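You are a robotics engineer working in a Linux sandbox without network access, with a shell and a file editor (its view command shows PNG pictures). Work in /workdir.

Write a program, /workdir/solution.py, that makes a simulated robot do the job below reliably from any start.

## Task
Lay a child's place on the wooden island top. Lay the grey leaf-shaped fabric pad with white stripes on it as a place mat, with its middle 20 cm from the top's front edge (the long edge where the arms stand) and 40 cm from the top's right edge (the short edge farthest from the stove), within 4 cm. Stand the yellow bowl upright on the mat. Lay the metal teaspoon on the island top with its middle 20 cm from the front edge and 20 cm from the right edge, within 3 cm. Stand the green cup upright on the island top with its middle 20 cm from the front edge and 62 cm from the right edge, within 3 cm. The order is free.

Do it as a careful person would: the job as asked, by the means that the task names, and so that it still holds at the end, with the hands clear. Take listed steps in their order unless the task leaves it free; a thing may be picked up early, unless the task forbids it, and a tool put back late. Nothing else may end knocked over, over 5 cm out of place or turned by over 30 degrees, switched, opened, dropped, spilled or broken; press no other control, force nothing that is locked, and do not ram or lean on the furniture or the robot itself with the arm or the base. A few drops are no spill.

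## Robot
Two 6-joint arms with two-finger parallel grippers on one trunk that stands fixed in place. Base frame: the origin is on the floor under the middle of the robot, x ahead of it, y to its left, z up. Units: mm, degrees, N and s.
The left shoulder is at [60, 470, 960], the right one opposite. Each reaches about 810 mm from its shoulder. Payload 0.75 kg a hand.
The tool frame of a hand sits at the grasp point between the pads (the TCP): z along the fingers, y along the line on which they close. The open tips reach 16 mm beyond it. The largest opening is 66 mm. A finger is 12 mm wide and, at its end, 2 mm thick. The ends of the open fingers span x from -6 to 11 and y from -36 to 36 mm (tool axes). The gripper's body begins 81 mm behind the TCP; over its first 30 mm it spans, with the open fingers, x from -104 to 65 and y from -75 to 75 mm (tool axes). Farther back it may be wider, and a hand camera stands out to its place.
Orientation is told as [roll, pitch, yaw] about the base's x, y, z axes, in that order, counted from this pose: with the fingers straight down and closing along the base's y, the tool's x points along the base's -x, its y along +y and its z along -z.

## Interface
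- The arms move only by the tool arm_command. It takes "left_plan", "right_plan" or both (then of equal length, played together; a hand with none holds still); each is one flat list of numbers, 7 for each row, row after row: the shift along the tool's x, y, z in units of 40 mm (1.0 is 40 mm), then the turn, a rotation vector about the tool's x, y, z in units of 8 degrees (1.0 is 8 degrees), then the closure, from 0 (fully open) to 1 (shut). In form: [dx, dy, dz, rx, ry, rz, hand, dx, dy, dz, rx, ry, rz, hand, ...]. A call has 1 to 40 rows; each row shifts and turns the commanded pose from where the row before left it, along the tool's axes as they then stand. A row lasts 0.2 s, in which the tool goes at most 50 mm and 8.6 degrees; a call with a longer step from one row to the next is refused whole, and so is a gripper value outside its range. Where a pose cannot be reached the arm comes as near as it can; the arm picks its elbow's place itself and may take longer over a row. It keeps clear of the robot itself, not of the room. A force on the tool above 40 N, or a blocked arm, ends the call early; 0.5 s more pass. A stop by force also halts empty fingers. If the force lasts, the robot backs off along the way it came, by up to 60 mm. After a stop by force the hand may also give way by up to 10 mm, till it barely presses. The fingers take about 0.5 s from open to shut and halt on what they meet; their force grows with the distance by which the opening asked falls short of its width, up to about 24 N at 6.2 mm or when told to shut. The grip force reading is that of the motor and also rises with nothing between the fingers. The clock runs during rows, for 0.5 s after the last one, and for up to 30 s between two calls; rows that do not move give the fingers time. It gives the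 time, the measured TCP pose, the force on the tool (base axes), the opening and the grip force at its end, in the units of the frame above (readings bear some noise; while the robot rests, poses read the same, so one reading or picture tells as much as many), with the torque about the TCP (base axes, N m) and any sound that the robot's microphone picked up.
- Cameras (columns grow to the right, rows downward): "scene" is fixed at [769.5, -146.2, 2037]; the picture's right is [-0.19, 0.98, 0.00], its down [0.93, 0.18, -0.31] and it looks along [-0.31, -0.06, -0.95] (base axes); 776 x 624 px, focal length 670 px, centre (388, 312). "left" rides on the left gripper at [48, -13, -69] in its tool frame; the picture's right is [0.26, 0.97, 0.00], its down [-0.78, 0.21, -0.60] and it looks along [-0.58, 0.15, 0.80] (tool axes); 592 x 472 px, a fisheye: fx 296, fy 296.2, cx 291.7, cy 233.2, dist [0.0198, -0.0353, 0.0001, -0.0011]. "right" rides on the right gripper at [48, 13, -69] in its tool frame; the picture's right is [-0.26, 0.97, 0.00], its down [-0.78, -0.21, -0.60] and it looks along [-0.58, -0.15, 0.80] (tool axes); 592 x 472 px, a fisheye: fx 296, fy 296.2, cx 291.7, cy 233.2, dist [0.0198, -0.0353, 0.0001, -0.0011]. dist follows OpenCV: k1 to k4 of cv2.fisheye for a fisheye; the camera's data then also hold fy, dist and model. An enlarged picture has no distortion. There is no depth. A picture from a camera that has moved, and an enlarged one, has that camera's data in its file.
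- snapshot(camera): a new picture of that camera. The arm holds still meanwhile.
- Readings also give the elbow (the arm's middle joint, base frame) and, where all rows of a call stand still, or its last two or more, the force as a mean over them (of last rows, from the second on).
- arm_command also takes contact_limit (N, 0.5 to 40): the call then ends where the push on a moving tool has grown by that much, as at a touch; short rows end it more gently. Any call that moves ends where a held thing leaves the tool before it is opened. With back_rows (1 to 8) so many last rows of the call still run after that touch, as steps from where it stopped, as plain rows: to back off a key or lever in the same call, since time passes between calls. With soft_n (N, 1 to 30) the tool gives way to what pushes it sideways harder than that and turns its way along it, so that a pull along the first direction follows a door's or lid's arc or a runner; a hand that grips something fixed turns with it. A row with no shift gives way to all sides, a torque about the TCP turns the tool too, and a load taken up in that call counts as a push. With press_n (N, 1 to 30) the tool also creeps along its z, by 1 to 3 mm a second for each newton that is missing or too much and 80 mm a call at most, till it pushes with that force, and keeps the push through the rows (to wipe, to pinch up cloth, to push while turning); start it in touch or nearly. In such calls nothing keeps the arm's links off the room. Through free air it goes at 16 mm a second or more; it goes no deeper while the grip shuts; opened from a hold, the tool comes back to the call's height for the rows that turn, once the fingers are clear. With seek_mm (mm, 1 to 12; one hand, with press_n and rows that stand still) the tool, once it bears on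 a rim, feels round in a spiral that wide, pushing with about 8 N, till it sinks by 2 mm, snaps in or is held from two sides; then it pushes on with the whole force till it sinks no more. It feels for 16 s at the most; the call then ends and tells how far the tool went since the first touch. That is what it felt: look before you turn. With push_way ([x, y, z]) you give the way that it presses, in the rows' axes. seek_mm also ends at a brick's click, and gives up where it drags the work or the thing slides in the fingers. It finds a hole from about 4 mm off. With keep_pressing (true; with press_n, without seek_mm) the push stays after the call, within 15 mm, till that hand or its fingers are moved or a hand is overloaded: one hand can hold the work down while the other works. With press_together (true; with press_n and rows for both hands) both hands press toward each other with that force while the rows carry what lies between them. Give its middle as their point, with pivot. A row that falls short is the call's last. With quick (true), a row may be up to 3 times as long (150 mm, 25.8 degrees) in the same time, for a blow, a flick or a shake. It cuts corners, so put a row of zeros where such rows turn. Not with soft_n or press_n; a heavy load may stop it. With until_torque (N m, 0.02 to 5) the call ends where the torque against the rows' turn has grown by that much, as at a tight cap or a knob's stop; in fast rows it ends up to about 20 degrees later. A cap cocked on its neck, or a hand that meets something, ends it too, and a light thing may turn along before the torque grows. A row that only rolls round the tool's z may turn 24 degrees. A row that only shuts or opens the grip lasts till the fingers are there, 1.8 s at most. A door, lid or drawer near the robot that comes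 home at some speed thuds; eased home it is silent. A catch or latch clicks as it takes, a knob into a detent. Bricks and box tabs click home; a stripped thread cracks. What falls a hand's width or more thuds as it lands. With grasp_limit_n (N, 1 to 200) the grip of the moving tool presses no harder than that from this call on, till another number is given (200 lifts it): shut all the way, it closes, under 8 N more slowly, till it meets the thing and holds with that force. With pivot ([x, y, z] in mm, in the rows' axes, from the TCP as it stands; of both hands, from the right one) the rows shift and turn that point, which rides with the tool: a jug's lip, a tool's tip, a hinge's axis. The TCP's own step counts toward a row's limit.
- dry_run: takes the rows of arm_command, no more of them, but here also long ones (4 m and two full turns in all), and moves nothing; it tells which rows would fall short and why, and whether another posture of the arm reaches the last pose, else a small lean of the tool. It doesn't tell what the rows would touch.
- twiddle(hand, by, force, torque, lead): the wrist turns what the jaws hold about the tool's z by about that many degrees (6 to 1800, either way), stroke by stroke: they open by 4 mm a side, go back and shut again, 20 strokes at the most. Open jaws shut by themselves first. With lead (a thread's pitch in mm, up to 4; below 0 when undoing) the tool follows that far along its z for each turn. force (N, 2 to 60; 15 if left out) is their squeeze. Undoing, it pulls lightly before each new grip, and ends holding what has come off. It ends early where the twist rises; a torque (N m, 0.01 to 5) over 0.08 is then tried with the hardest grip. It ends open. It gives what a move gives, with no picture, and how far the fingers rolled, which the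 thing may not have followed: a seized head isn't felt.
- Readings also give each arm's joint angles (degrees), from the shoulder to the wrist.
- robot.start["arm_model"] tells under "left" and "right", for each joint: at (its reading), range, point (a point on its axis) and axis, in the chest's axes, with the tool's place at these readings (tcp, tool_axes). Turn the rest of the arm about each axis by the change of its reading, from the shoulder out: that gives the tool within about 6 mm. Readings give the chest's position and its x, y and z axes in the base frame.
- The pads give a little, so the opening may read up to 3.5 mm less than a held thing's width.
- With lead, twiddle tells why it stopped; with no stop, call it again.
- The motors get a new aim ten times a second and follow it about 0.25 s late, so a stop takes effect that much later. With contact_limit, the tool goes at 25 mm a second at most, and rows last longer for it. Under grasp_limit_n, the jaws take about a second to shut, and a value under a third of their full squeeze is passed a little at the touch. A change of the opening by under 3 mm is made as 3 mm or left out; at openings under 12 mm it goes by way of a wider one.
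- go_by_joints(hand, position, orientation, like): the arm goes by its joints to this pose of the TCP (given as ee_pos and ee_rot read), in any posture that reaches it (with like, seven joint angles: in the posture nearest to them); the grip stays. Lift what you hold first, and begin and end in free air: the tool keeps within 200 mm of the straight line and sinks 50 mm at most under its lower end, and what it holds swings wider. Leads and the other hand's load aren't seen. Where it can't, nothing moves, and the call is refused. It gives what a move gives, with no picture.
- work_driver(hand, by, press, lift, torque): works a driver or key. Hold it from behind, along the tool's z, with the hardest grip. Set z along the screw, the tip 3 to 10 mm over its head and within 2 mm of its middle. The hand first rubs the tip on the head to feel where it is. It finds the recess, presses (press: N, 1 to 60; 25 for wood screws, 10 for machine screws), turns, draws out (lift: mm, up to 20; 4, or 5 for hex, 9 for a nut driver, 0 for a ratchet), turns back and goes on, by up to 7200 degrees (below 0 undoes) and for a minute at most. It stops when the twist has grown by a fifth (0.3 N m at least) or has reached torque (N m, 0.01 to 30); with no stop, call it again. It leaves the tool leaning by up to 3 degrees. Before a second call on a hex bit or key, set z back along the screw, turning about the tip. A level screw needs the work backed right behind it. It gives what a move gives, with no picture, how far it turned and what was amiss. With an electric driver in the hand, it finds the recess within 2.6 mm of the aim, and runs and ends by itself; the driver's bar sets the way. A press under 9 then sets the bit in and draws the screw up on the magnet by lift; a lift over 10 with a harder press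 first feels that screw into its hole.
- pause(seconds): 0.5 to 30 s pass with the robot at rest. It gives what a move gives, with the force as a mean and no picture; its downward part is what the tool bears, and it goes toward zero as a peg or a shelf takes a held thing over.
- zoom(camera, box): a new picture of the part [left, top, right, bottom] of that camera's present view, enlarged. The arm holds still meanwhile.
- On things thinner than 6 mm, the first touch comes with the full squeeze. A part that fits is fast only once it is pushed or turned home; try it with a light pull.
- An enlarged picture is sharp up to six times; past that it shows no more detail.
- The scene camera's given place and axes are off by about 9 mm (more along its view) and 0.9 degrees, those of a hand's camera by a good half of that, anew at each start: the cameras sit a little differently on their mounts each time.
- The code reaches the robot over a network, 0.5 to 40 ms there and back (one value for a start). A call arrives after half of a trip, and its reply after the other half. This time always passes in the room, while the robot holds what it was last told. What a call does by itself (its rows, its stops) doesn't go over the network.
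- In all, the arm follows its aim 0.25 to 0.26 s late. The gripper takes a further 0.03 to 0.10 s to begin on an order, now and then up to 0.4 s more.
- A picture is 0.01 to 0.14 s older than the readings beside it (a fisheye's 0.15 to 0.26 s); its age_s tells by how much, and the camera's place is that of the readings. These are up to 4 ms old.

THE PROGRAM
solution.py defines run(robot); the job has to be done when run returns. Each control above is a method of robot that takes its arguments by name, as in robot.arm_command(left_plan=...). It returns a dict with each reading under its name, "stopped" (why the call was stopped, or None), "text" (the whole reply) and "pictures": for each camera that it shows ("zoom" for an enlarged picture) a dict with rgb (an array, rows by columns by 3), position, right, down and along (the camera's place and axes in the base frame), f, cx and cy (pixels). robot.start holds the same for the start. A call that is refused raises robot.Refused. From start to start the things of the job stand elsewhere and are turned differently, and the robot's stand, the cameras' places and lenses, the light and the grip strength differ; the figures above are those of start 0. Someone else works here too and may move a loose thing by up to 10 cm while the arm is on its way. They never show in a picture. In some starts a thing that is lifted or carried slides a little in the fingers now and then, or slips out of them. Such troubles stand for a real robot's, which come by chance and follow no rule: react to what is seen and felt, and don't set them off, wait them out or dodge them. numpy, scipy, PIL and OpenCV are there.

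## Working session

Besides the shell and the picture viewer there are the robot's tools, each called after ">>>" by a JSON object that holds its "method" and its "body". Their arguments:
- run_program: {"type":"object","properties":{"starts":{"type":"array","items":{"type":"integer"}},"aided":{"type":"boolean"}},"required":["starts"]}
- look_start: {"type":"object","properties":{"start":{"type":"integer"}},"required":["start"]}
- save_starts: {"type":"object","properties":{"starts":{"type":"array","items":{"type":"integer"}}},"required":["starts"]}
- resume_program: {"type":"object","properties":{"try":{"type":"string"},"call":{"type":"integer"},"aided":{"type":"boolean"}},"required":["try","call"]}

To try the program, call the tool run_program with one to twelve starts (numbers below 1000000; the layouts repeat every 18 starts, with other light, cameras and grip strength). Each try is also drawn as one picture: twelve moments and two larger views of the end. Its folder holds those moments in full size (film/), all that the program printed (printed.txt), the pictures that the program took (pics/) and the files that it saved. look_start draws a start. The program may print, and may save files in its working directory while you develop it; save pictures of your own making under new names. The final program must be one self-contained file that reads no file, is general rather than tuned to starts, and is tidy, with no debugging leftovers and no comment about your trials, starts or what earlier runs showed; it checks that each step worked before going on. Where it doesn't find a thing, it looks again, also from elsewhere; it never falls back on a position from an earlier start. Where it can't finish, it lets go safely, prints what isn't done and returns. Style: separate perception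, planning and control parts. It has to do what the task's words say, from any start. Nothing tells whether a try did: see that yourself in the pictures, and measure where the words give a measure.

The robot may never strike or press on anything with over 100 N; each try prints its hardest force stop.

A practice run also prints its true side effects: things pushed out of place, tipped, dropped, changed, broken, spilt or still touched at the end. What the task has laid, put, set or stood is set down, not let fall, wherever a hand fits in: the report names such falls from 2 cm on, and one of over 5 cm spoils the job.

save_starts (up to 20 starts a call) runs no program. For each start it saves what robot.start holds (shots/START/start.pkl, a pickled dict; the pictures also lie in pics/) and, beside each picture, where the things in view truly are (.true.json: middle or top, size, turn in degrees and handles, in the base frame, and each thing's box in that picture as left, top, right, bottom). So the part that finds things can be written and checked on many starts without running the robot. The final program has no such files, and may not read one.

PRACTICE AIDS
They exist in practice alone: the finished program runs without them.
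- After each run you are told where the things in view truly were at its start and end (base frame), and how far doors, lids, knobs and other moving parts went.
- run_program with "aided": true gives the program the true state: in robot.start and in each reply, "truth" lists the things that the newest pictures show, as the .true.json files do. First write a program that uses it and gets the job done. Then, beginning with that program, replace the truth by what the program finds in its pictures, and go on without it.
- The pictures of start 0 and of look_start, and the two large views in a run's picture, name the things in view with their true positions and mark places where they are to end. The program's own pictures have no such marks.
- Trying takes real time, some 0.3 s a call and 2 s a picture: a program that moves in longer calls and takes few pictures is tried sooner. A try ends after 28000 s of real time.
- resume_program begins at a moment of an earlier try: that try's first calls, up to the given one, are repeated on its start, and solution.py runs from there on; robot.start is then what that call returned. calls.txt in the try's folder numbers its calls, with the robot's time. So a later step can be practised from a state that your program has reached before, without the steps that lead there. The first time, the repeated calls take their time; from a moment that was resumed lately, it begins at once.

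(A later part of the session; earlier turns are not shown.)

```bash
cd /workdir/dev && cat p_hand.py p_round.py p_flat.py p_survey.py
```

```text
def in_tool_frame(view, pose):
    other = copy.copy(view)
    other.origin = pose.axes.T @ (view.origin - pose.position)
    other.axes = view.axes @ pose.axes
    return other


def finger_outline(side, opening, reach=1.0):
    """Corners of a finger's outline in the tool frame: outer flank, both ends of the tip, inner flank."""
    corners = FINGER_OUTLINE.copy()
    corners[[0, 3]] = corners[[1, 2]] + reach * (corners[[0, 3]] - corners[[1, 2]])
    return (corners + (0.0, opening / 2, 0.0)) * (1, side, 1)


def find_camera_shift(view, pose, opening):
    """Where a hand's camera sits against its given place (tool frame), from the fingers in its picture."""
    local = in_tool_frame(view, pose)
    points, normals = [], []
    for side in (-1, 1):
        corners = finger_outline(side, opening, 0.6)
        middle = local.project(corners).mean(0)
        for a, b in zip(corners, corners[1:]):
            first, last = local.project([a, b])
            normal = heading(bearing(last - first) + 90.0)
            points.append(np.linspace(a, b, 14)[1:-1])
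            normals += [normal * np.sign(normal @ (first - middle))] * 12
    points, normals = np.concatenate(points), np.array(normals)
    brightness = np.log(view.rgb[..., 0] + 15.0)
    shift = np.zeros(3)
    for step, count, blur in ((1.8, 12, 2.5), (0.4, 7, 0.7)):
        image = cv2.GaussianBlur(brightness, (0, 0), blur)
        ticks = step * np.arange(-count, count + 1)
        shifts = shift + np.stack(np.meshgrid(ticks, ticks, ticks), -1).reshape(-1, 3)
        pixels = local.project(points - shifts[:, None])
        across = (1.0 + blur) * normals
        scores = np.tanh(view.sample(pixels + across, image) - view.sample(pixels - across, image)).mean(1)
        shift = shifts[scores.argmax()]
    return shift if scores.max() > 0.3 else None


def finger_mask(view, pose, opening):
    """Pixels of a hand's picture that its fingers may cover."""
    local = in_tool_frame(view, pose)
    mask = np.zeros(view.rgb.shape[:2], np.uint8)
    for side in (-1, 1):
        corners = local.project(finger_outline(side, opening))
        corners[[0, 3]] += 8.0 * (corners[[0, 3]] - corners[[1, 2]])
        cv2.fillPoly(mask, [corners.round().astype(np.int32)], 1)
    return grown(mask, 7)


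def yellowness(rgb):
    r, g, b = np.moveaxis(rgb, -1, 0)
    return (g - b - 0.7 * np.maximum(r - g, 0) - 3.0 * np.maximum(g - r, 0)) / (g + 30.0)


def greenness(rgb):
    r, g, b = np.moveaxis(rgb, -1, 0)
    return (g - np.maximum(r, b)) / (g + 25.0)


@dataclass(frozen=True)
class Vessel:
    """A round, open thing: its outer profile as (height, radius) pairs, and how to tell its colour."""
    profile: tuple
    colour: object
    threshold: float

    @property
    def height(self):
        return self.profile[-1][0]

    @property
    def radius(self):
        return self.profile[-1][1]

    def rings(self, count=12):
        heights = np.linspace(0.0, self.height, count)
        return heights, np.interp(heights, *zip(*self.profile))


VESSELS = {"bowl": Vessel(((0, 26.5), (8, 39), (16, 47), (24, 52), (32, 55), (46, 58.5)), yellowness, 0.45),
           "cup": Vessel(((0, 25.3), (85, 32)), greenness, 0.3)}


def free_outline(blob, hidden):
    """Pixels of a blob's outline that lie on its convex hull and border on nothing that hides it."""
    contours, _ = cv2.findContours(blob.astype(np.uint8), cv2.RETR_EXTERNAL, cv2.CHAIN_APPROX_NONE)
    outline = np.concatenate(contours)[:, 0]
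    near_hull = np.zeros(blob.shape, np.uint8)
    cv2.polylines(near_hull, [cv2.convexHull(outline)], True, 1, 5)
    free = (near_hull > 0) & ~grown(hidden, 3)
    return outline[free[outline[:, 1], outline[:, 0]]].astype(float)


def vessel_outlines(view, vessel, search):
    """Outlines of the largest patches of the vessel's colour that reach into the searched pixels."""
    smooth = cv2.GaussianBlur(view.rgb, (0, 0), 1.0)
    score = vessel.colour(smooth)
    usable = search & ~view.hidden
    if usable.sum() < 200:
        return []
    background = np.percentile(score[usable], 35)
    peak = cv2.erode(np.where(usable, score, -1.0).astype(np.float32), disc(3)).max()
    if peak - background < 0.13:
        return []
    patches = (score > background + vessel.threshold * (peak - background)) & ~view.hidden
    labels, count = ndimage.label(cv2.morphologyEx(patches.astype(np.uint8), cv2.MORPH_OPEN, disc(1)))
    areas = np.bincount(labels[usable], minlength=count + 1)[1:]
    shade = smooth.max(-1) < 0.35 * np.median(smooth.max(-1)[usable])
    blobs = [labels == k + 1 for k in np.argsort(-areas)[:3] if areas[k] > 150]
    if len(blobs) > 1:
        blobs.append(np.any(blobs[:2], 0))
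    return [free_outline(blob, view.hidden | (shade & ~patches)) for blob in blobs]


def silhouette_gaps(origin, rays, vessel, foot, lean):
    """By how much each ray passes outside a vessel (mm); zero for the rays along its outline."""
    axes = leaning(lean)
    start, rays = (origin - foot) @ axes, rays @ axes
    heights, radii = vessel.rings()
    steps = (heights - start[2]) / np.minimum(rays[:, 2:], -0.05)
    offsets = start[:2] + steps[..., None] * rays[:, None, :2]
    distance = length(offsets) + 1e-9
    slant = np.einsum("ijk,ik->ij", offsets, rays[:, :2]) / distance / rays[:, 2:]
    return ((distance - radii) / np.hypot(1.0, slant)).min(1)


def fit_vessel(view, vessel, outline, z, z_spread, lean_spread):
    outline = outline[::max(1, len(outline) // 150)]
    rays = view.rays(outline)

    def gaps(p):
        return silhouette_gaps(view.origin, rays, vessel, p[:3], p[3:])

    def residuals(p):
        return np.concatenate([np.tanh(gaps(p) / soft) * soft * 0.25, (p[2:] - (z, 0, 0)) / spreads])

    middle = np.median(view.on_plane(outline, z + 0.5 * vessel.height), 0)
    starts = (np.array([*(middle + shift), z, 0.0, 0.0]) for shift in itertools.product(np.arange(-45.0, 46.0, 15.0), repeat=2))
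    p = min(starts, key=lambda start: np.minimum(np.abs(gaps(start)), 20.0).sum())
    for soft, spreads in ((20.0, (0.3, 0.2, 0.2)), (5.0, (z_spread, 0.5, 0.5)), (2.5, (z_spread, *[lean_spread] * 2))):
        p = least_squares(residuals, p, max_nfev=30).x
    good = np.abs(gaps(p)) < 3.0
    around = outline[good] - view.project(p[:3] + 0.7 * vessel.height * UP)
    sectors = np.unique(np.floor(np.arctan2(around[:, 1], around[:, 0]) / np.pi * 12))
    return Sighting(p[:3], lean=tuple(p[3:]), support=len(sectors) / 24 * good.mean())


def find_vessel(view, vessel, search, z, z_spread=0.3, lean_spread=0.2):
    """An upright vessel that stands at about height z, or None."""
    fits = [fit_vessel(view, vessel, outline, z, z_spread, lean_spread)
            for outline in vessel_outlines(view, vessel, search) if len(outline) > 30]
    return max((fit for fit in fits if fit.support > 0.3), key=lambda fit: fit.support, default=None)


def correlate(image, kernel):
    return cv2.filter2D(image.astype(np.float32), -1, kernel.astype(np.float32), borderType=cv2.BORDER_CONSTANT)


def kernel_grid(radius, cell):
    ticks = cell * np.arange(-int(radius / cell), int(radius / cell) + 1)
    return np.meshgrid(ticks, ticks, indexing="ij")


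def peak_cell(image):
    return np.unravel_index(image.argmax(), image.shape)


def averaging(mask):
    return mask / mask.sum()


def find_mat(view, frame, x_range, y_range):
    """The striped pad: found by its stripes, measured by its outline, a square with round corners."""
    plan = PlanView(view, frame, x_range, y_range, TOP_Z + MAT_HEIGHT - 2.0, 2.0)
    valid = plan.valid
    warmth = plan.rgb @ np.float32([1.5, 0.0, -0.8])
    ground = cv2.morphologyEx(plan.rgb, cv2.MORPH_OPEN, disc(4))
    stripes = (np.log((plan.rgb[..., 2] + 10.0) / (ground[..., 2] + 10.0)) > 0.35) & valid
    stripes &= plan.rgb[..., 2] > 0.6 * plan.rgb[..., 0]
    radius = np.hypot(*kernel_grid(145.0, plan.cell))
    density = correlate(stripes, averaging(radius < 100.0))
    if density.max() < 0.03:
        return None
    densest = length(plan.xy - plan.xy[peak_cell(density)])
    striped = grown(stripes, 9)
    warmth = cv2.morphologyEx(warmth, cv2.MORPH_OPEN, disc(4))
    grey = np.median(warmth[striped & valid & (densest < 90.0)])
    wood = np.percentile(warmth[valid & (densest < 220.0)], 75)
    woodiness = np.clip((warmth - grey) / max(wood - grey, 1.0), 0.0, 1.0)
    votes = valid * (1.0 * (striped & (woodiness < 0.3)) - (woodiness > 0.5))
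    scores = correlate(votes, averaging(radius < 100.0) - averaging((radius > 118.0) & (radius < 140.0)))
    centre = plan.xy[peak_cell(scores * (density > 0.4 * density.max()))]

    angles = np.arange(0.0, 360.0, 3.0)
    spokes = centre + np.arange(80.0, 141.0)[:, None] * heading(angles)[:, None]
    across = plan.sample(woodiness, spokes)
    edge = spokes[np.arange(len(angles)), np.gradient(across, axis=1).argmax(1)]
    clean = (across[:, 0] < 0.3) & (across[:, -1] > 0.5) & (plan.sample(valid, spokes).min(1) > 0.9)
    edge = edge[clean & (plan.sample(striped, edge + 0.1 * (centre - edge)) > 0.5)]
    if len(edge) < 15:
        return None

    def gaps(p):
        spoke = edge - p[:2]
        angle = np.arctan2(spoke[:, 1], spoke[:, 0]) - np.radians(p[2])
        return length(spoke) - MAT_RADIUS - MAT_BULGE * np.cos(4.0 * angle)

    fit = min((least_squares(gaps, [*centre, yaw], loss="cauchy", f_scale=2.0) for yaw in (0.0, 30.0, 60.0)),
              key=lambda result: result.cost)
    return Sighting(at_height(fit.x[:2], TOP_Z), support=np.sum(np.abs(gaps(fit.x)) < 5.0) / len(angles))


def spoon_parts(along, across):
    """Masks of a teaspoon's handle and bowl and of the bare wood beside each, from distances to its middle."""
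    handle_gap = np.abs(across) - np.interp(along, (-55.0, 23.0), (4.5, 2.3))
    bowl_gap = 14.0 * (np.hypot((along - 46.5) / 23.0, across / 14.0) - 1.0)
    return ((handle_gap < 0) & (along > -69.0) & (along < 23.0),
            ((handle_gap > 2.0) & (handle_gap < 7.0) & (along > -76.0) & (along < 15.0))
            | ((handle_gap <= 2.0) & (along > -78.0) & (along < -72.0)),
            bowl_gap < 0,
            (bowl_gap > 2.0) & (bowl_gap < 7.0) & (along > 30.0))


def strangeness(plan):
    """How much each cell of a plan view differs from the wood around it, from 0 to 1."""
    filled = np.where(plan.valid[..., None], plan.rgb, np.median(plan.rgb[plan.valid], 0))
    wood = cv2.medianBlur(filled.astype(np.uint8), 2 * int(35.0 / plan.cell) + 1)
    difference = np.log((filled + 15.0) / (wood + 15.0))
    tint = difference[..., 2] - difference[..., 0]
    return np.minimum(np.hypot(difference.mean(-1), 2.0 * tint) / 0.6, 1.0)


def match_spoon(plan, yaws):
    """The best place of the spoon's shape on a plan view, over the given turns."""
    image = strangeness(plan)
    x, y = kernel_grid(80.0, plan.cell)
    best = Sighting(np.zeros(3))
    for yaw in yaws:
        c, s = heading(yaw - plan.frame.yaw)
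        handle, beside, bowl, around = map(averaging, spoon_parts(c * x + s * y, c * y - s * x))
        scores = np.sqrt(np.maximum(correlate(image, handle - beside), 0) * np.maximum(correlate(image, bowl - around), 0))
        cell = peak_cell(scores)
        if scores[cell] > best.support:
            best = Sighting(at_height(plan.xy[cell], TOP_Z), wrap(yaw), support=float(scores[cell]))
    return best


def find_spoon(view, frame, x_range, y_range):
    """The teaspoon; its yaw points from its handle to its bowl."""
    found, yaws = None, np.arange(0.0, 360.0, 5.0)
    for cell in (2.0, 0.8):
        plan = PlanView(view, frame, x_range, y_range, TOP_Z + SPOON_HEIGHT, cell)
        if plan.valid.sum() < 500:
            return None
        found = match_spoon(plan, yaws)
        if found.support < 0.25:
            return None
        frame, x_range, y_range = Frame(found.xy, found.yaw), (-90.0, 90.0), (-36.0, 36.0)
        yaws = found.yaw + np.arange(-4.0, 4.1, 1.0)
    return found


def surface_points(name, sighting):
    """Points spread over a thing's outside."""
    around = heading(np.arange(0.0, 360.0, 10.0))
    if name in VESSELS:
        local = np.concatenate([at_height(radius * around, height) for height, radius in zip(*VESSELS[name].rings(5))])
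    elif name == "mat":
        local = at_height((MAT_RADIUS + MAT_BULGE) * heading(np.arange(0.0, 360.0, 4.0)), MAT_HEIGHT)
    else:
        handle = np.linspace((-SPOON_LENGTH / 2, 0.0), (23.0, 0.0), 10)
        local = at_height(np.concatenate([handle, (46.5, 0.0) + (23.0, 14.0) * around[::3]]), SPOON_HEIGHT)
    return sighting.foot + local @ turn(UP, sighting.yaw).T


def covered_by(view, things, margin):
    """The pixels that show these things or lie within a margin (mm) of them."""
    mask = np.zeros(view.rgb.shape[:2], np.uint8)
    offsets = at_height(margin * heading(np.arange(0.0, 360.0, 45.0)), 0.0)
    for name, sighting in things.items():
        pixels = view.project((surface_points(name, sighting)[:, None] + offsets).reshape(-1, 3))
        pixels = np.clip(pixels, -3000, 3000).round().astype(np.int32)
        cv2.fillConvexPoly(mask, cv2.convexHull(pixels), 1)
    return mask.astype(bool)


def ground_height(xy, things):
    """The height of what a thing at this place stands on: the mat or the top."""
    on_mat = "mat" in things and length(xy - things["mat"].xy) < MAT_RADIUS
    return TOP_Z + MAT_HEIGHT * on_mat


def find_thing(view, name, island, others, near=None):
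    """Looks for a thing on the whole top, or near a place. A hand's camera is allowed to be off in tilt and height."""
    by_hand = view.dist is not None
    area = (island.frame, (-40.0, TOP_DEPTH + 40.0), (-60.0, TOP_LENGTH))
    if near is not None:
        area = (Frame(near), (-220.0, 220.0), (-220.0, 220.0))
    if name == "mat":
        found = find_mat(view, *area)
        return found if found and found.support > 0.2 else None
    on_top = view.on_plane(view.pixels(), TOP_Z)
    inside = island.inside(on_top) > (8.0 if by_hand else 3.0)
    if name == "spoon":
        return find_spoon(view.hiding(~inside | covered_by(view, others, 4.0)), *area)
    if near is not None:
        inside &= length(on_top - near) < 260.0
    spreads = (6.0, 4.0) if by_hand else (0.3, 0.2)
    found = find_vessel(view, VESSELS[name], inside, TOP_Z if near is None else ground_height(near, others), *spreads)
    if found and near is None and ground_height(found.xy, others) > TOP_Z:
        found = find_vessel(view, VESSELS[name], inside, TOP_Z + MAT_HEIGHT, *spreads)
    return found


def find_clutter(view, island, things):
    """Points on the outlines of all else that stands on the top."""
    known = covered_by(view, things, 12.0)
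    plan = PlanView(view.hiding(known), island.frame, (14.0, TOP_DEPTH - 14.0), (14.0, TOP_LENGTH - 14.0), TOP_Z, 2.0)
    edges = (np.hypot(contrast(plan.rgb, 0), contrast(plan.rgb, 1)) > 0.14) & ~grown(~plan.valid, 2)
    if "mat" in things:
        edges &= length(plan.xy - things["mat"].xy) > MAT_LOOP_REACH + 8.0
    labels, _ = ndimage.label(grown(edges, 2))
    edges &= np.bincount(labels.ravel(), edges.ravel())[labels] > 25
    return np.unique(np.round(plan.xy[edges] / 10.0), axis=0) * 10.0


@dataclass(frozen=True)
class Layout:
    """What is known of the island top: the job's things by name, and the outlines of everything else."""
    island: Island
    things: dict
    clutter: np.ndarray

    def others(self, name):
        return {other: sighting for other, sighting in self.things.items() if other != name}

    def nudged(self, xy):
        things = {name: replace(seen, foot=seen.foot + at_height(xy, 0.0)) for name, seen in self.things.items()}
        return Layout(self.island.nudged(xy), things, self.clutter + xy)


def survey(scene_view, island):
    view, things = island.correct(scene_view), {}
    for name in TOLERANCES:
        found = find_thing(view, name, island, things)
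        if found:
            things[name] = found
    return Layout(island, things, find_clutter(view, island, things))
```

```bash
cd /workdir/dev && cat p_plan.py dbg.py summ.py edit.py
```

```text
# ======================================================================== Planning

TRAVEL_Z = TOP_Z + CLUTTER_HEIGHT + 45.0
HIGH_LOOK, LOW_LOOK, LAST_LOOK = 110.0, 56.0, 33.0
LEAST_CLEARANCE = 6.0


@dataclass(frozen=True)
class Hold:
    """How a thing is taken: the wall's slope, the TCP's depth under the rim, the opening, and the carrying height."""
    slope: float
    depth: float
    opening: float
    lift: float


HOLDS = {"bowl": Hold(17.0, 7.0, 34.0, 15.0), "cup": Hold(4.5, 9.0, 30.0, 16.0), "spoon": Hold(0.0, 0.0, 30.0, 16.0)}


class Kinematics:
    """What one arm can reach, from the link lengths in the robot's arm model."""

    def __init__(self, start, side):
        model = start["arm_model"][side]
        shoulder, elbow, wrist = (np.array(model["point"][joint]) for joint in (1, 3, 5))
        self.side = side
        self.shoulder = np.array(start["chest position"]) + shoulder @ np.array(start["chest axes"])
        self.upper, self.fore = length(elbow - shoulder), length(wrist - elbow)
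        self.hand = length(np.array(model["tcp"]) - wrist)

    def wrist(self, pose):
        return pose.backed_off(self.hand).position - self.shoulder

    def posture(self, pose):
        """The reach to spare, the wrist's bend and the hand's roll at a pose."""
        wrist = self.wrist(pose)
        span, radius = length(wrist), length(wrist[:2])
        outward = at_height(wrist[:2] / radius, 0.0)
        cosine = (self.fore ** 2 + span ** 2 - self.upper ** 2) / (2.0 * self.fore * span)
        slope = np.arctan2(radius, wrist[2]) + np.arccos(min(cosine, 1.0))
        forearm = np.sin(slope) * outward + np.cos(slope) * UP
        x, y, z = pose.axes.T
        hinge = np.cross(forearm, z)
        bend = np.degrees(np.arctan2(length(hinge), forearm @ z))
        return self.upper + self.fore - span, bend, np.degrees(np.arctan2(hinge @ x, hinge @ y))

    def strain(self, pose):
        """A cost that grows toward the arm's limits and is infinite beyond them."""
        spare, bend, roll = self.posture(pose)
        if spare < 30.0 or not 20.0 < bend < 122.0 or abs(roll) > 165.0 or length(self.wrist(pose)[:2]) < 150.0:
            return np.inf
        return 0.02 * max(70.0 - spare, 0.0) ** 2 + 0.02 * abs(roll) + 0.3 * max(abs(roll) - 130.0, 0.0)

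    def _unfold(self, pose):
        """A pose as the arm's bearing, the wrist's radius and height, and the tool's lean and spin in the arm's plane."""
        wrist = self.wrist(pose)
        local = turn(UP, -bearing(wrist)) @ pose.axes @ TOOL_DOWN
        axis = np.cross(UP, local[:, 2])
        lean = axis[:2] * np.degrees(np.arccos(np.clip(local[2, 2], -1.0, 1.0))) / max(length(axis), 1e-9)
        return np.array([bearing(wrist), length(wrist[:2]), wrist[2], *lean, bearing((leaning(lean).T @ local)[:, 0])])

    def _fold(self, azimuth, radius, height, lean_x, lean_y, spin):
        axes = turn(UP, azimuth) @ leaning((lean_x, lean_y)) @ turn(UP, spin) @ TOOL_DOWN
        return Pose(self.shoulder + at_height(radius * heading(azimuth), height) + self.hand * axes[:, 2], axes)

    def swing(self, start, end):
        """A path round the shoulder that keeps the hand's roll within its range."""
        return [self._fold(*values) for values in np.linspace(self._unfold(start), self._unfold(end), 13)[1:]]

    def overhead(self, pose):
        """The pose at travelling height, drawn toward the shoulder as far as the arm needs."""
        raised = pose.shifted(max(TRAVEL_Z - pose.position[2], 0.0) * UP)
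        inward = -at_height(heading(bearing(self.wrist(raised))), 0.0)
        while self.posture(raised)[0] < 45.0 and length(self.wrist(raised)[:2]) > 200.0:
            raised = raised.shifted(5.0 * inward)
        return raised

    def park(self):
        """A pose over the robot's own stand, out of the scene camera's view of the island."""
        return self._fold(-np.sign(self.shoulder[1]) * 72.0, 260.0, TRAVEL_Z + 20.0 + self.hand - self.shoulder[2], 0, 0, 0)


def obstacle_points(layout, name):
    """Points on everything but the named thing."""
    columns = [at_height(layout.clutter, TOP_Z + share * CLUTTER_HEIGHT) for share in (0.05, 0.5, 1.0)]
    return np.concatenate(columns + [surface_points(*other) for other in layout.others(name).items()])


def hand_clearance(pose, opening, points):
    """The least gap between points and the fingers, the gripper's body or its camera."""
    local = (points - pose.position) @ pose.axes
    x, y, z = local[length(local) < 260.0].T
    flank = np.minimum(2.0 + 0.9 * (TIP_LENGTH - z), 45.0)
    fingers = np.max([np.abs(x) - 18.0, 0.75 * (np.abs(y) - opening / 2 - flank), z - TIP_LENGTH], 0)
    body = np.max([-104.0 - x, x - 65.0, np.abs(y) - 75.0, z + 81.0], 0)
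    camera = length(np.stack([x - 48.0, y, z + 69.0], -1)) - 28.0
    return np.min([fingers, body, camera], initial=100.0)


def thing_clearance(name, sighting, points):
    """The least gap, seen from above, between a thing and the points that are as high as some part of it."""
    local = (points - sighting.foot) @ turn(UP, sighting.yaw)
    local = local[local[:, 2] > 0.0]
    if name in VESSELS:
        gaps = length(local[:, :2]) - np.interp(local[:, 2], *VESSELS[name].rings())
    elif name == "mat":
        gaps = length(local[:, :2]) - MAT_RADIUS - MAT_BULGE
    else:
        gaps = np.hypot(np.maximum(np.abs(local[:, 0]) - SPOON_LENGTH / 2 + 14.0, 0.0), local[:, 1]) - 14.0
    return np.min(gaps, initial=100.0)


def crowding(clearance):
    """A cost that grows as a gap narrows and is infinite when it is too narrow."""
    return np.inf if clearance < LEAST_CLEARANCE else 0.03 * max(35.0 - clearance, 0.0) ** 2


def grasp_pose(name, thing, around, flip, lean):
    """The TCP on a vessel's rim at a bearing from its middle, or on the spoon's neck; lean is about the closing line."""
    if name == "spoon":
        axes = turn(UP, thing.yaw + flip) @ turn(Y_AXIS, lean) @ TOOL_DOWN
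        return Pose(thing.foot, axes).backed_off(TIP_LENGTH)
    vessel, hold = VESSELS[name], HOLDS[name]
    wall = turn(UP, around - 90.0) @ turn(X_AXIS, -hold.slope)
    rim = thing.foot + at_height((vessel.radius - 1.5) * heading(around), vessel.height)
    return Pose(rim - hold.depth * wall[:, 2], wall @ turn(Y_AXIS, lean) @ turn(UP, flip) @ TOOL_DOWN)


def routes(start, end):
    """The straight way between two places, then ways round a corner that lies ever farther to one side."""
    shares = np.linspace(0.0, 1.0, 13)[:, None]
    sideways = heading(bearing(end - start) + 90.0)
    for detour in (0.0, 40.0, -40.0, 80.0, -80.0, 130.0, -130.0):
        yield start + shares * (end - start) + detour * sideways * (1.0 - np.abs(2.0 * shares - 1.0))


@dataclass(frozen=True)
class Move:
    """One thing's move by one arm: the TCP where it takes hold, along the way, and where it lets go."""
    name: str
    side: str
    opening: float
    grasp: Pose
    path: list
    release: Pose

    def shifted(self, shift):
        return replace(self, grasp=self.grasp.shifted(shift), release=self.release.shifted(shift),
                       path=[pose.shifted(shift) for pose in self.path])


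def access_cost(arm, pose, opening, points):
    """The cost of coming down to a pose, or of leaving it."""
    strain = max(arm.strain(pose), arm.strain(pose.shifted(30.0 * UP)), arm.strain(pose.backed_off(LOW_LOOK)))
    if np.isinf(strain):
        return strain
    low = pose.backed_off(LOW_LOOK)
    high = arm.overhead(pose.backed_off(HIGH_LOOK))
    gaps = [hand_clearance(pose, opening, points), hand_clearance(low, FULL_OPENING, points),
            hand_clearance(low.toward(high, 0.5), FULL_OPENING, points)]
    return strain + crowding(min(gaps))


def standing_up(points, ground):
    """The points that rise above a mat lying under or beside the hand."""
    return points[points[:, 2] > ground + 1.0]


def carry_path(arm, layout, name, grasp, goal, swing, points):
    """The TCP's way with the thing held level just above what it crosses, or None if there is no free one."""
    thing, hold = layout.things[name], HOLDS[name]
    for route in routes(thing.xy, goal.xy):
        lift = TOP_Z + hold.lift
        if name in VESSELS and "mat" in layout.things:
            gap = length(route - layout.things["mat"].xy).min() - MAT_RADIUS - MAT_BULGE
            lift += MAT_HEIGHT * (gap < VESSELS[name].radius)
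        path = []
        for xy, angle in zip(route, np.linspace(0.0, swing, len(route))):
            carried = Sighting(at_height(xy, lift), thing.yaw + angle)
            pose = grasp.swung(thing.foot, angle).shifted(carried.foot - thing.foot)
            least = min(thing_clearance(name, thing, points), LEAST_CLEARANCE) - 1.0
            if (thing_clearance(name, carried, points) < least or np.isinf(arm.strain(pose))
                    or hand_clearance(pose, 0.0, points) < LEAST_CLEARANCE
                    or layout.island.inside(xy) < min(layout.island.inside(thing.xy), 40.0) - 1.0
                    or (path and abs(arm.posture(pose)[2] - arm.posture(path[-1])[2]) > 90.0)):
                break
            path.append(pose)
        else:
            return path
    return None


def plan_carry(arms, layout, name, goal):
    """The easiest way to pick a thing up and set it down at the goal, or None."""
    thing, hold = layout.things[name], HOLDS[name]
    points = obstacle_points(layout, name)
    tall = standing_up(points, TOP_Z + MAT_HEIGHT)
    if name == "spoon":
        pairs = [(0.0, wrap(goal.yaw - thing.yaw) + extra) for extra in (0.0, 180.0, -180.0)]
    else:
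        pairs = list(itertools.product(np.arange(0.0, 360.0, 15.0), np.arange(-180.0, 181.0, 15.0)))
    options = []
    for arm, flip, lean in itertools.product(arms, (0.0, 180.0), (0.0, 13.0, -13.0, 26.0, -26.0)):
        taking, leaving = {}, {}
        for around, swing in pairs:
            if around not in taking:
                grasp = grasp_pose(name, thing, around, flip, lean)
                taking[around] = grasp, access_cost(arm, grasp, hold.opening, points if name == "spoon" else tall)
            grasp, cost = taking[around]
            if np.isinf(cost):
                continue
            end = (around + swing) % 360.0
            if end not in leaving:
                release = grasp.swung(thing.foot, swing).shifted(goal.foot - thing.foot)
                leaving[end] = release, access_cost(arm, release, hold.opening, tall)
            release, more = leaving[end]
            cost += more + 0.35 * abs(lean) + 0.04 * abs(swing)
            if name == "spoon":
                cost += 0.1 * abs(wrap(thing.yaw + swing - goal.yaw))
            if np.isfinite(cost):
                options.append((cost, arm, grasp, swing, release))
    for _, arm, grasp, swing, release in sorted(options, key=lambda option: option[0])[:60]:
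        path = carry_path(arm, layout, name, grasp, goal, swing, points)
        if path:
            return Move(name, arm.side, hold.opening, grasp, path, release)
    return None


def riding_on_mat(layout):
    return [name for name, seen in layout.others("mat").items() if ground_height(seen.xy, layout.things) > TOP_Z]


def without(layout, names):
    return replace(layout, things={name: seen for name, seen in layout.things.items() if name not in names})


def plan_slide(arms, layout, goal):
    """The easiest way to slide the mat to the goal under two fingertips, or None."""
    mat = layout.things["mat"]
    points = obstacle_points(without(layout, riding_on_mat(layout)), "mat")
    least = min(thing_clearance("mat", mat, points), LEAST_CLEARANCE) - 1.0
    route = next((route for route in routes(mat.xy, goal.xy)
                  if all(thing_clearance("mat", Sighting(at_height(xy, TOP_Z)), points) > least
                         and layout.island.inside(xy) > min(layout.island.inside(mat.xy), MAT_RADIUS) - 1.0
                         for xy in route)), None)
    if route is None:
        return None
    tall, fixed = (standing_up(p, TOP_Z + MAT_HEIGHT) for p in (obstacle_points(layout, "mat"), points))
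    options = []
    for arm in arms:
        outward = bearing(at_height(route.mean(0), 0.0) - arm.shoulder)
        for inset, lean in itertools.product((0.0, 25.0, 50.0), (0.0, 10.0, 20.0, 30.0)):
            axes = turn(UP, outward) @ turn(Y_AXIS, -lean) @ TOOL_DOWN
            path = [Pose(at_height(xy - inset * heading(outward), TOP_Z + MAT_HEIGHT), axes).backed_off(TIP_LENGTH)
                    for xy in route]
            cost = access_cost(arm, path[0], FULL_OPENING, tall) + access_cost(arm, path[-1], FULL_OPENING, fixed)
            cost += max(crowding(hand_clearance(pose, FULL_OPENING, fixed)) for pose in path)
            options.append((cost + 0.1 * inset + 0.2 * lean, Move("mat", arm.side, FULL_OPENING, path[0], path, path[-1])))
    cost, move = min(options, key=lambda option: option[0])
    return move if np.isfinite(cost) else None


def goal_of(layout, name):
    """Where a thing is to end. The spoon's handle points to the front edge."""
    frame = layout.island.frame
    if name == "bowl":
        return Sighting(layout.things["mat"].foot + MAT_HEIGHT * UP)
    return Sighting(at_height(frame.to_base(GOALS[name]), TOP_Z), frame.yaw)


def distance_to_goal(layout, name):
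    """How far a thing is from its goal; infinite if that can't be told."""
    if name not in layout.things or (name == "bowl" and "mat" not in layout.things):
        return np.inf
    return float(length(layout.things[name].xy - goal_of(layout, name).xy))


def plan_move(arms, layout, name, goal):
    """A move to the goal, or to a free place so near that it still counts."""
    points = obstacle_points(layout, name)
    near = [0.4 * TOLERANCES[name] * at_height(heading(angle), 0.0) for angle in np.arange(0.0, 360.0, 45.0)]
    goals = [replace(goal, foot=goal.foot + shift) for shift in near]
    roomiest = max(goals, key=lambda other: thing_clearance(name, other, points))
    for target in (goal, roomiest):
        if name == "mat":
            move = plan_slide(arms, layout, target)
        else:
            free = thing_clearance(name, target, points) > LEAST_CLEARANCE
            move = plan_carry(arms, layout, name, target) if free else None
        if move:
            return move
    return None


def spare_places(layout, name, near, reserved=()):
    """Free places for a thing on the bare top, clear of the others' goals and of reserved points, nearest first."""
    frame, thing = layout.island.frame, layout.things[name]
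    goals = [surface_points(other, goal_of(layout, other)) for other in ("mat", "spoon") if other != name]
    points = np.concatenate([*reserved, *goals, obstacle_points(layout, name)])
    mats = [frame.to_base(GOALS["mat"])] + [seen.xy for other, seen in layout.things.items() if other == "mat"]
    spots = frame.to_base(list(itertools.product(np.arange(70.0, 400.0, 25.0), np.arange(80.0, 900.0, 25.0))))
    for xy in sorted(spots, key=lambda spot: length(spot - near)):
        place = replace(thing, foot=at_height(xy, TOP_Z))
        if length(xy - thing.xy) > 30.0 and length(xy - mats).min() > MAT_RADIUS and thing_clearance(name, place, points) > 20.0:
            yield place


def plan_relay(arms, layout, name):
    """A move to a place between the arms, from which the thing can be taken on to its goal."""
    between = np.mean([arm.shoulder[:2] for arm in arms], 0) + (250.0, 0.0)
    for place in itertools.islice(spare_places(layout, name, between), 8):
        onward = replace(layout, things={**layout.things, name: place})
        move = plan_carry(arms, layout, name, place)
        if move and plan_move(arms, onward, name, goal_of(layout, name)):
            return move
    return None


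def plan_aside(arms, layout, name, blocked):
    """A move that puts a thing down nearby, out of the blocked thing's way."""
    lane = np.linspace(layout.things[blocked].xy, goal_of(layout, blocked).xy, 8)
    reserved = [surface_points(blocked, Sighting(at_height(xy, TOP_Z + 1.0))) for xy in lane]
    places = itertools.islice(spare_places(layout, name, layout.things[name].xy, reserved), 6)
    return next(filter(None, (plan_carry(arms, layout, name, place) for place in places)), None)


def candidate_moves(arms, layout, pending):
    """Moves for the things not yet in place: straight to a goal, else from arm to arm, else clearing the way."""
    ready = [name for name in pending if np.isfinite(distance_to_goal(layout, name))
             and not (name == "bowl" and "mat" in pending)]
    for name in ready:
        yield plan_move(arms, layout, name, goal_of(layout, name))
    for name in ready:
        if name in HOLDS:
            yield plan_relay(arms, layout, name)
    for name, blocker in itertools.product(ready, HOLDS):
        if blocker != name and blocker in layout.things:
            if plan_move(arms, without(layout, [blocker]), name, goal_of(layout, name)):
                yield plan_aside(arms, layout, blocker, name)


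def next_move(arms, layout, pending):
    return next(filter(None, candidate_moves(arms, layout, pending)), None)


# ---- dev only
import pickle as _pk
np.set_printoptions(precision=1,suppress=True,linewidth=200)
_run=run
_LOG=open('log.txt','w')
def _log(*a): _print(*a,file=_LOG,flush=True)
_print=print
def print(*a): _log(*a); _print(*a)
_PICS=[]
class _Proxy:
    def __init__(s,r): s._r=r; s.start=r.start; s.Refused=r.Refused; s.n=0; s.truth=None
    def __getattr__(s,k):
        f=getattr(s._r,k)
        def g(**kw):
            s.n+=1; r=f(**kw)
            if k=='arm_command':
                h=list(kw)[0].split('_')[0]; import sys
                fr=sys._getframe(1); names=[]
                while fr and len(names)<6: names.append(fr.f_code.co_name); fr=fr.f_back
                _log(f"  .{s.n} t{r['time_s']} {h[0]} {'<'.join(n for n in names if n not in('_send','follow','execute','run','nudge','carry'))} n{len(kw[h+'_plan'])//7} {r[h+'_ee_pos']} {r[h+'_ee_rot']} F{r[h+'_force']} w{r[h+'_gripper_width']} g{r[h+'_finger_force']}",r['stopped'] or '',*[f'{a}={b}' for a,b in r.items() if 'sound' in a or 'hear' in a])
            elif r.get('truth'):
                t=[f"{x['name'].split()[-1]}{[int(v) for v in x['centre']]}t{x.get('tilt')}y{x['yaw']:.0f}".replace(' ','') for x in r['truth'] if x['name'] in('pot holder','toddler bowl','toddler cup','teaspoon') and x['centre'][0]<670]
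                _log(f'  .{s.n} {kw["camera"]}',*t)
            else: _log(f'  .{s.n} {k} {kw}')
            return r
        return g
def _wrap(obj,name,fmt):
    f=getattr(obj,name) if not isinstance(obj,dict) else obj[name]
    def g(*a,**k):
        r=f(*a,**k); m=fmt(a,r)
        if m: _log(m)
        return r
    if isinstance(obj,dict): obj[name]=g
    else: setattr(obj,name,g)
def _s(x): return x and f'{x.foot} yaw{x.yaw:.0f} lean{np.array(x.lean)} sup{x.support:.2f}'
_wrap(globals(),'find_thing',lambda a,r:f"  see {a[1]} {'hand' if a[0].dist is not None else 'scene'} {_s(r)}")
_wrap(globals(),'next_move',lambda a,r:r and f"MOVE {r.name} {r.side} grasp {r.grasp.position} z{r.grasp.axes[:,2]*10} release {r.release.position} z{r.release.axes[:,2]*10} post {[np.round(k.posture(p)) for k in a[0] if k.side==r.side for p in (r.grasp,r.release)]}")
_look=Arm.look
def _look2(self):
    v=_look(self); _PICS.append((self.robot.n,self.side,self.pose.position,self.pose.axes,self.opening,v.origin,v.axes)); _pk.dump(_PICS,open('looks.pkl','wb')); return v
Arm.look=_look2
def run(robot): _run(_Proxy(robot))

_follow=Arm.follow
def _follow2(self,*a,**k):
    _follow(self,*a,**k); w=self.kinematics.wrist(self.aim)
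    _log(f'    lag {self.pose.position-self.aim.position} r {length(w[:2]):.0f} h {w[2]:.0f}')
Arm.follow=_follow2
"""summ.py [-v] run dirs: concise account of tries (aided logs)."""
import sys,re,os,numpy as np
args=[a for a in sys.argv[1:] if a[0]!='-']; V='-v' in sys.argv; H='-h' in sys.argv
NM={'holder':'mat','bowl':'bowl','teaspoon':'spoon','cup':'cup'}
def vec(s): return np.array([float(x) for x in re.split(r'[ ,]+',s.strip())])
for d in args:
    f=d+'/log.txt' if os.path.exists(d+'/log.txt') else d+'/printed.txt'
    print('==',d); truth={}; out=[]; tcp=None; held=False; cur=None; shut=False; last={}
    for l in open(f):
        m=re.match(r'  \.(\d+) (scene|left|right)\b(.*)',l)
        if m:
            n=m[1]
            for k,p,t,y in re.findall(r'(\w+)\[([^\]]*)\]t(\S+?)y(\S+)',m[3]):
                k=NM[k]; p=vec(p)
                if k in truth and np.linalg.norm(p-truth[k][0])>8 and not (k==cur and touched):
                    out.append(f'[{k} MOVED {(p-truth[k][0]).astype(int)} @{n} d{last.get(k,0):.0f}->{np.linalg.norm(p-tcp):.0f}]')
                truth[k]=(p,t,y)
                if tcp is not None: last[k]=np.linalg.norm(p-tcp)
            continue
        m=re.match(r'  \.(\d+) t(\S+) (\w) (\S*) n\d+ \[([^\]]*)\] \[([^\]]*)\] F\[([^\]]*)\] w(\S+) g(\S+)(.*)',l)
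        if m:
            tcp=vec(m[5]); F=np.linalg.norm(vec(m[7]))
            if 'grip<take' in m[4] or 'slide' in m[4]: touched=True
            if m[10].strip(): out.append(f'<{m[1]} {m[4]}:{m[10].strip()[:150]}>')
            if F>31: out.append(f'(F{F:.0f}@{m[1]})')
            continue
        m=re.match(r'MOVE (\w+) (\w+)',l)
        if m:
            if out: print(' ',*out)
            cur=m[1]; touched=False; out=[f'@{n} {m[1]}/{m[2][0]}']; continue
        m=re.match(r'  see (\w+) (hand|scene) (None|\[([^\]]*)\] yaw(\S+) lean\[([^\]]*)\] sup(\S+))',l)
        if m:
            if m[3]=='None': out.append(f'{m[1]}-{m[2]}:None')
            elif m[2]=='hand' and H and m[1] in truth:
                e=vec(m[4])[:2]-truth[m[1]][0][:2]; out.append(f'({e[0]:.0f},{e[1]:.0f}|{m[7][1:]})')
            continue
        m=re.match(r'HELD (\w+) \[([^\]]*)\] (None|\[([^\]]*)\] yaw\S+ lean\[([^\]]*)\] sup(\S+)) (\S+)',l)
        if m:
            if m[1] in truth and H:
                half={'bowl':23,'cup':43}[m[1]]; p,t,y=truth[m[1]]; z=p[2]-half
                out.append(f"h{z-905:.0f}t{t}:exp{vec(m[2])[2]-z:+.0f},"+('None' if m[3]=='None' else f'see{vec(m[4])[2]-z:+.0f}l{np.linalg.norm(vec(m[5])):.0f}'))
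            continue
        if l[0]!=' ' and not l.startswith('Done'): out.append('!'+l.strip())
    print(' ',*out)
    if len(truth)==4:
        e=truth['bowl'][0]-truth['mat'][0]
        print('  end: bowl on mat',e.astype(int),'tilts',{k:v[1] for k,v in truth.items()})
def sub(f,a,b):
    s=open(f).read(); assert s.count(a)==1,(f,s.count(a),a); open(f,'w').write(s.replace(a,b))
```

```bash
cd /workdir && ls runs | tail -30 && python3 dev/summ.py -h runs/011_start*
```

```text
002_start0
003_start0
006_start0
007_start0
008_start0
008_start1
008_start2
008_start3
009_start2
009_start4
009_start5
009_start6
009_start7
009_start8
010_start4
011_start10
011_start11
011_start12
011_start13
011_start14
011_start4
011_start7
011_start9
== runs/011_start10
  @3 mat/r (-21,2|.57) (-18,-6|.43) (-19,-10|.35)
  @18 bowl/l (-21,5|.00) (-12,10|.00) (-8,13|.88) h39t12:exp-8,see-6l8 h52t12:exp-9,see-6l8 h45t12:exp-9,see-6l8 h44t12:exp-9,see-5l7 h41t12:exp-7,see-3l6 h37t12:exp-5,see+5l2 h35t12:exp-2,see+8l3
  @52 cup/l (-9,-16|.92) [cup MOVED [ 52 -21   0] @56 d157->123] (-5,-10|.54) !Starting over with the cup: the cup isn't where it was.
  @60 cup/l (-10,-15|.96) (-6,-10|.88) (-6,-8|.83) h15t2:exp+0,see+6l4 h24t2:exp+0,see+6l3 h17t2:exp+0,see+6l3 h16t2:exp+0,see+6l3 h16t2:exp+0,see+6l3 h16t2:exp+0,see+6l3 h17t2:exp+0,see+7l3
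  @94 spoon/r (-7,10|.78) (-5,7|.73) (-5,6|.73)
  end: bowl on mat [-31  -3  29] tilts {'mat': '87', 'bowl': '7', 'spoon': '18', 'cup': '0'}
== runs/011_start11
  @3 mat/r (-18,10|.59) (-16,4|.47) (-18,2|.37)
  @18 bowl/r (-12,9|.79) [bowl MOVED [87  0  0] @22 d198->138] (-35,5|.88) !Starting over with the bowl: the bowl isn't where it was.
  @26 spoon/r (-1,16|.77) (-2,11|.74) (-2,10|.74)
  @56 bowl/l (-12,-6|.00) (-10,-1|.96) (-9,1|.88) h16t6:exp-3,see+0l2 h20t5:exp-3,see-0l2 h22t5:exp-3,see+0l1 h24t5:exp-3,see-0l1 h18t5:exp-3,see-0l1 h18t5:exp-3,see-1l1 h19t5:exp-3,see-0l2
  @90 bowl/r (-15,8|.98) (-11,5|.88) (-10,4|.83) h33t5:exp-3,see+4l2 h27t6:exp-3,see+3l3 h33t5:exp-2,see+2l2 h34t5:exp-2,see+4l3 h34t5:exp-2,see+6l3 h33t5:exp-0,see+3l2 h31t5:exp+0,see+6l2
  @125 cup/l (-6,-10|.00) (-6,-7|.92) (-6,-7|.88) h22t6:exp-3,see+0l2 h20t6:exp-2,see+1l2 h18t5:exp-2,see+1l1 h18t5:exp-2,see+1l2 h19t5:exp-1,see+1l2 h22t4:exp-0,see+1l2 h18t4:exp+0,see+2l2
  end: bowl on mat [-17   2  31] tilts {'mat': '88', 'bowl': '7', 'spoon': '13', 'cup': '0'}
== runs/011_start12
  @3 mat/r (-8,-13|.58) (-14,-11|.39) (-19,-15|.25)
  @18 bowl/l (3,13|.88) (3,9|.00) (4,7|.88) h30t3:exp-2,see-2l5 h43t4:exp-2,see-2l6 h40t4:exp-2,see-2l6 h42t5:exp-3,see-4l6 h40t5:exp-4,see-3l4 h40t5:exp-4,see-4l5 h39t5:exp-5,see-4l5
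  @52 cup/l (-4,10|.00) (-2,8|.96) (-1,7|.83) h16t2:exp-0,see+4l3 h24t1:exp-0,see+4l3 h21t1:exp-0,see+3l3 h17t2:exp-0,see+3l2 h17t2:exp+0,see+4l2 h16t2:exp-1,see+3l2 h16t2:exp-0,see+3l2
  @86 spoon/r (11,-4|.78) [spoon MOVED [ 40 -63   0] @90 d183->101] (10,7|.45) !Starting over with the spoon: the spoon isn't where it was.
  @94 spoon/r (9,-8|.72) (4,-3|.73) (3,-6|.60)
  end: bowl on mat [-10   2  32] tilts {'mat': '89', 'bowl': '6', 'spoon': '13', 'cup': '0'}
== runs/011_start13
  @3 mat/r (-18,3|.60) (-17,-2|.40) (-16,-3|.30)
  @18 spoon/r (-1,9|.80) (-2,8|.76) (-2,8|.71) <37 _follow2<transport:stopped in row 6 (right hand): the held thing left the tool; the commanded pose is now the measured one> !Starting over with the spoon: the right arm stopped (stopped in row 6 (right hand): the held thing left the tool; the commanded pose is now the measured one).
  @43 spoon/r (-0,7|.81) (-0,6|.79) (0,5|.70)
  @73 bowl/l (-14,-2|.00) (-10,2|.92) (-9,4|.88) h16t6:exp-3,see+1l3 h23t6:exp-4,see+1l2 h23t6:exp-4,see+1l2 h18t6:exp-3,see+0l2 h18t6:exp-3,see+0l2 h18t6:exp-3,see+0l2 h19t6:exp-4,see-0l2
  @107 bowl/r (-4,5|.96) (-2,3|.79) (-1,3|.71) h28t1:exp-0,see+4l3 h28t1:exp-1,see+3l2 h27t1:exp-1,see+3l2 h30t2:exp-1,see+2l3 h31t2:exp-1,see+2l3 h44t1:exp-2,see+2l3 h44t1:exp-1,see+3l3
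  @141 cup/l (-14,-8|.00) (-10,-4|.00) (-9,-1|.88) h20t5:exp-2,see-1l1 h32t5:exp-2,see-2l1 h20t5:exp-2,see-2l0 h18t5:exp-2,see-1l0 h18t5:exp-1,see-1l1 h18t5:exp-1,see-1l1 h17t5:exp-1,see-1l1
  end: bowl on mat [-16   6  31] tilts {'mat': '89', 'bowl': '7', 'spoon': '13', 'cup': '0'}
== runs/011_start14
  @3 mat/r (-22,-26|.48) (-23,-30|.28) mat-hand:None
  @18 cup/l (10,6|.00) !Starting over with the cup: the cup isn't where it was.
  @22 cup/l (11,7|.00) (8,3|.92) (6,1|.83) h21t4:exp-1,see+1l2 h22t4:exp-2,see+0l2 h15t4:exp-1,see+1l2 h10t4:exp-2,see+0l1 h13t4:exp-2,see+0l1 h16t4:exp-2,see+0l1 h17t4:exp-1,see+1l2
  @56 spoon/r (12,-14|.75) (6,-9|.75) (5,-9|.75)
  @86 spoon/r (5,-13|.77) (2,-4|.77) (1,-2|.74)
  @117 bowl/l (17,-4|.96) (7,-7|.88) (6,-8|.83) h9t4:exp+2,see+8l2 h16t3:exp+2,see+7l2 h20t3:exp+2,see+7l3 h15t3:exp+2,see+7l2 h13t3:exp+2,see+7l2 h13t3:exp+1,see+7l2 h14t3:exp+1,see+6l2
  @151 bowl/r (8,-11|.00) (2,-4|.96) (1,-1|.88) h30t3:exp-3,see-8l6 h29t3:exp-3,see-8l5 h40t3:exp-3,see-9l5 h44t3:exp-4,see-9l5 h43t3:exp-4,see-9l5 h44t4:exp-4,see-9l5 h46t4:exp-5,see-10l5
  end: bowl on mat [-7  0 31] tilts {'mat': '92', 'bowl': '6', 'spoon': '13', 'cup': '0'}
== runs/011_start4
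  @3 mat/r (-25,2|.56) (-23,-10|.40) (-21,-11|.29)
  @18 bowl/l (9,-6|.99) (2,-6|.92) (2,-6|.83) h28t3:exp+0,see+6l3 h39t2:exp+0,see+6l2 h35t2:exp-0,see+6l2 h32t1:exp+0,see+7l2 h34t1:exp-1,see+7l1 h33t1:exp-1,see+10l1 h34t1:exp-2,see+8l1
  @52 cup/l (8,1|.00) (5,-0|.92) (5,-1|.83) h14t3:exp+1,see+3l1 h22t2:exp+1,see+3l2 h17t3:exp+1,see+3l2 h16t3:exp+1,see+3l2 h15t3:exp+1,see+3l2 h14t3:exp+1,see+3l2 h16t3:exp+1,see+3l2
  @86 spoon/r (-12,6|.77) (-7,3|.73) (-6,2|.74)
  end: bowl on mat [-13  -7  31] tilts {'mat': '92', 'bowl': '6', 'spoon': '13', 'cup': '0'}
== runs/011_start7
  @3 mat/r (-17,-21|.51) (-22,-19|.26) mat-hand:None
  @18 bowl/r (6,-9|.00) (0,-3|.83) (2,-3|.70) (F32@25) (F33@29) h31t5:exp-3,see-7l5 (F38@31) h10t4:exp-3,see-9l4 h33t4:exp-3,see-8l3 (F34@35) h46t4:exp-3,see-8l3 (F31@37) h45t5:exp-4,see-8l3 h45t5:exp-4,see-7l2 h43t5:exp-5,None
  @53 cup/l (12,-1|.00) (9,-2|.92) (8,-2|.83) h14t2:exp+1,see+5l1 h23t3:exp+1,see+5l2 h16t3:exp+2,see+6l2 h15t3:exp+2,see+5l2 h15t3:exp+1,see+4l2 h15t3:exp+2,see+5l2 h14t4:exp+2,see+5l3
  @87 spoon/r (7,-10|.81) (4,-6|.75) (4,-6|.69)
  end: bowl on mat [-5 -1 31] tilts {'mat': '92', 'bowl': '6', 'spoon': '5', 'cup': '0'}
== runs/011_start9
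  @3 mat/r (-0,-10|.66) (-7,-9|.39) (-12,-10|.26)
  @18 bowl/l (11,12|.83) (4,3|.96) (2,1|.88) h25t2:exp-1,see+2l6 h34t3:exp-2,see+0l7 h47t4:exp-2,see-1l7 h41t5:exp-4,see-2l6 h39t5:exp-5,see-3l6 h40t6:exp-7,see-4l6 h43t7:exp-10,see-6l5
  @52 cup/l (5,12|.00) (4,12|.92) (4,12|.83) h13t2:exp+0,see+5l4 h20t3:exp+1,see+5l3 h21t3:exp+2,see+6l3 h15t4:exp+2,see+6l3 h14t4:exp+3,see+6l3 h11t6:exp+4,see+7l3 h13t7:exp+3,see+6l4
  @86 spoon/r (17,2|.74) (7,-0|.75) (4,0|.70)
  end: bowl on mat [-11   3  32] tilts {'mat': '89', 'bowl': '6', 'spoon': '13', 'cup': '0'}
```

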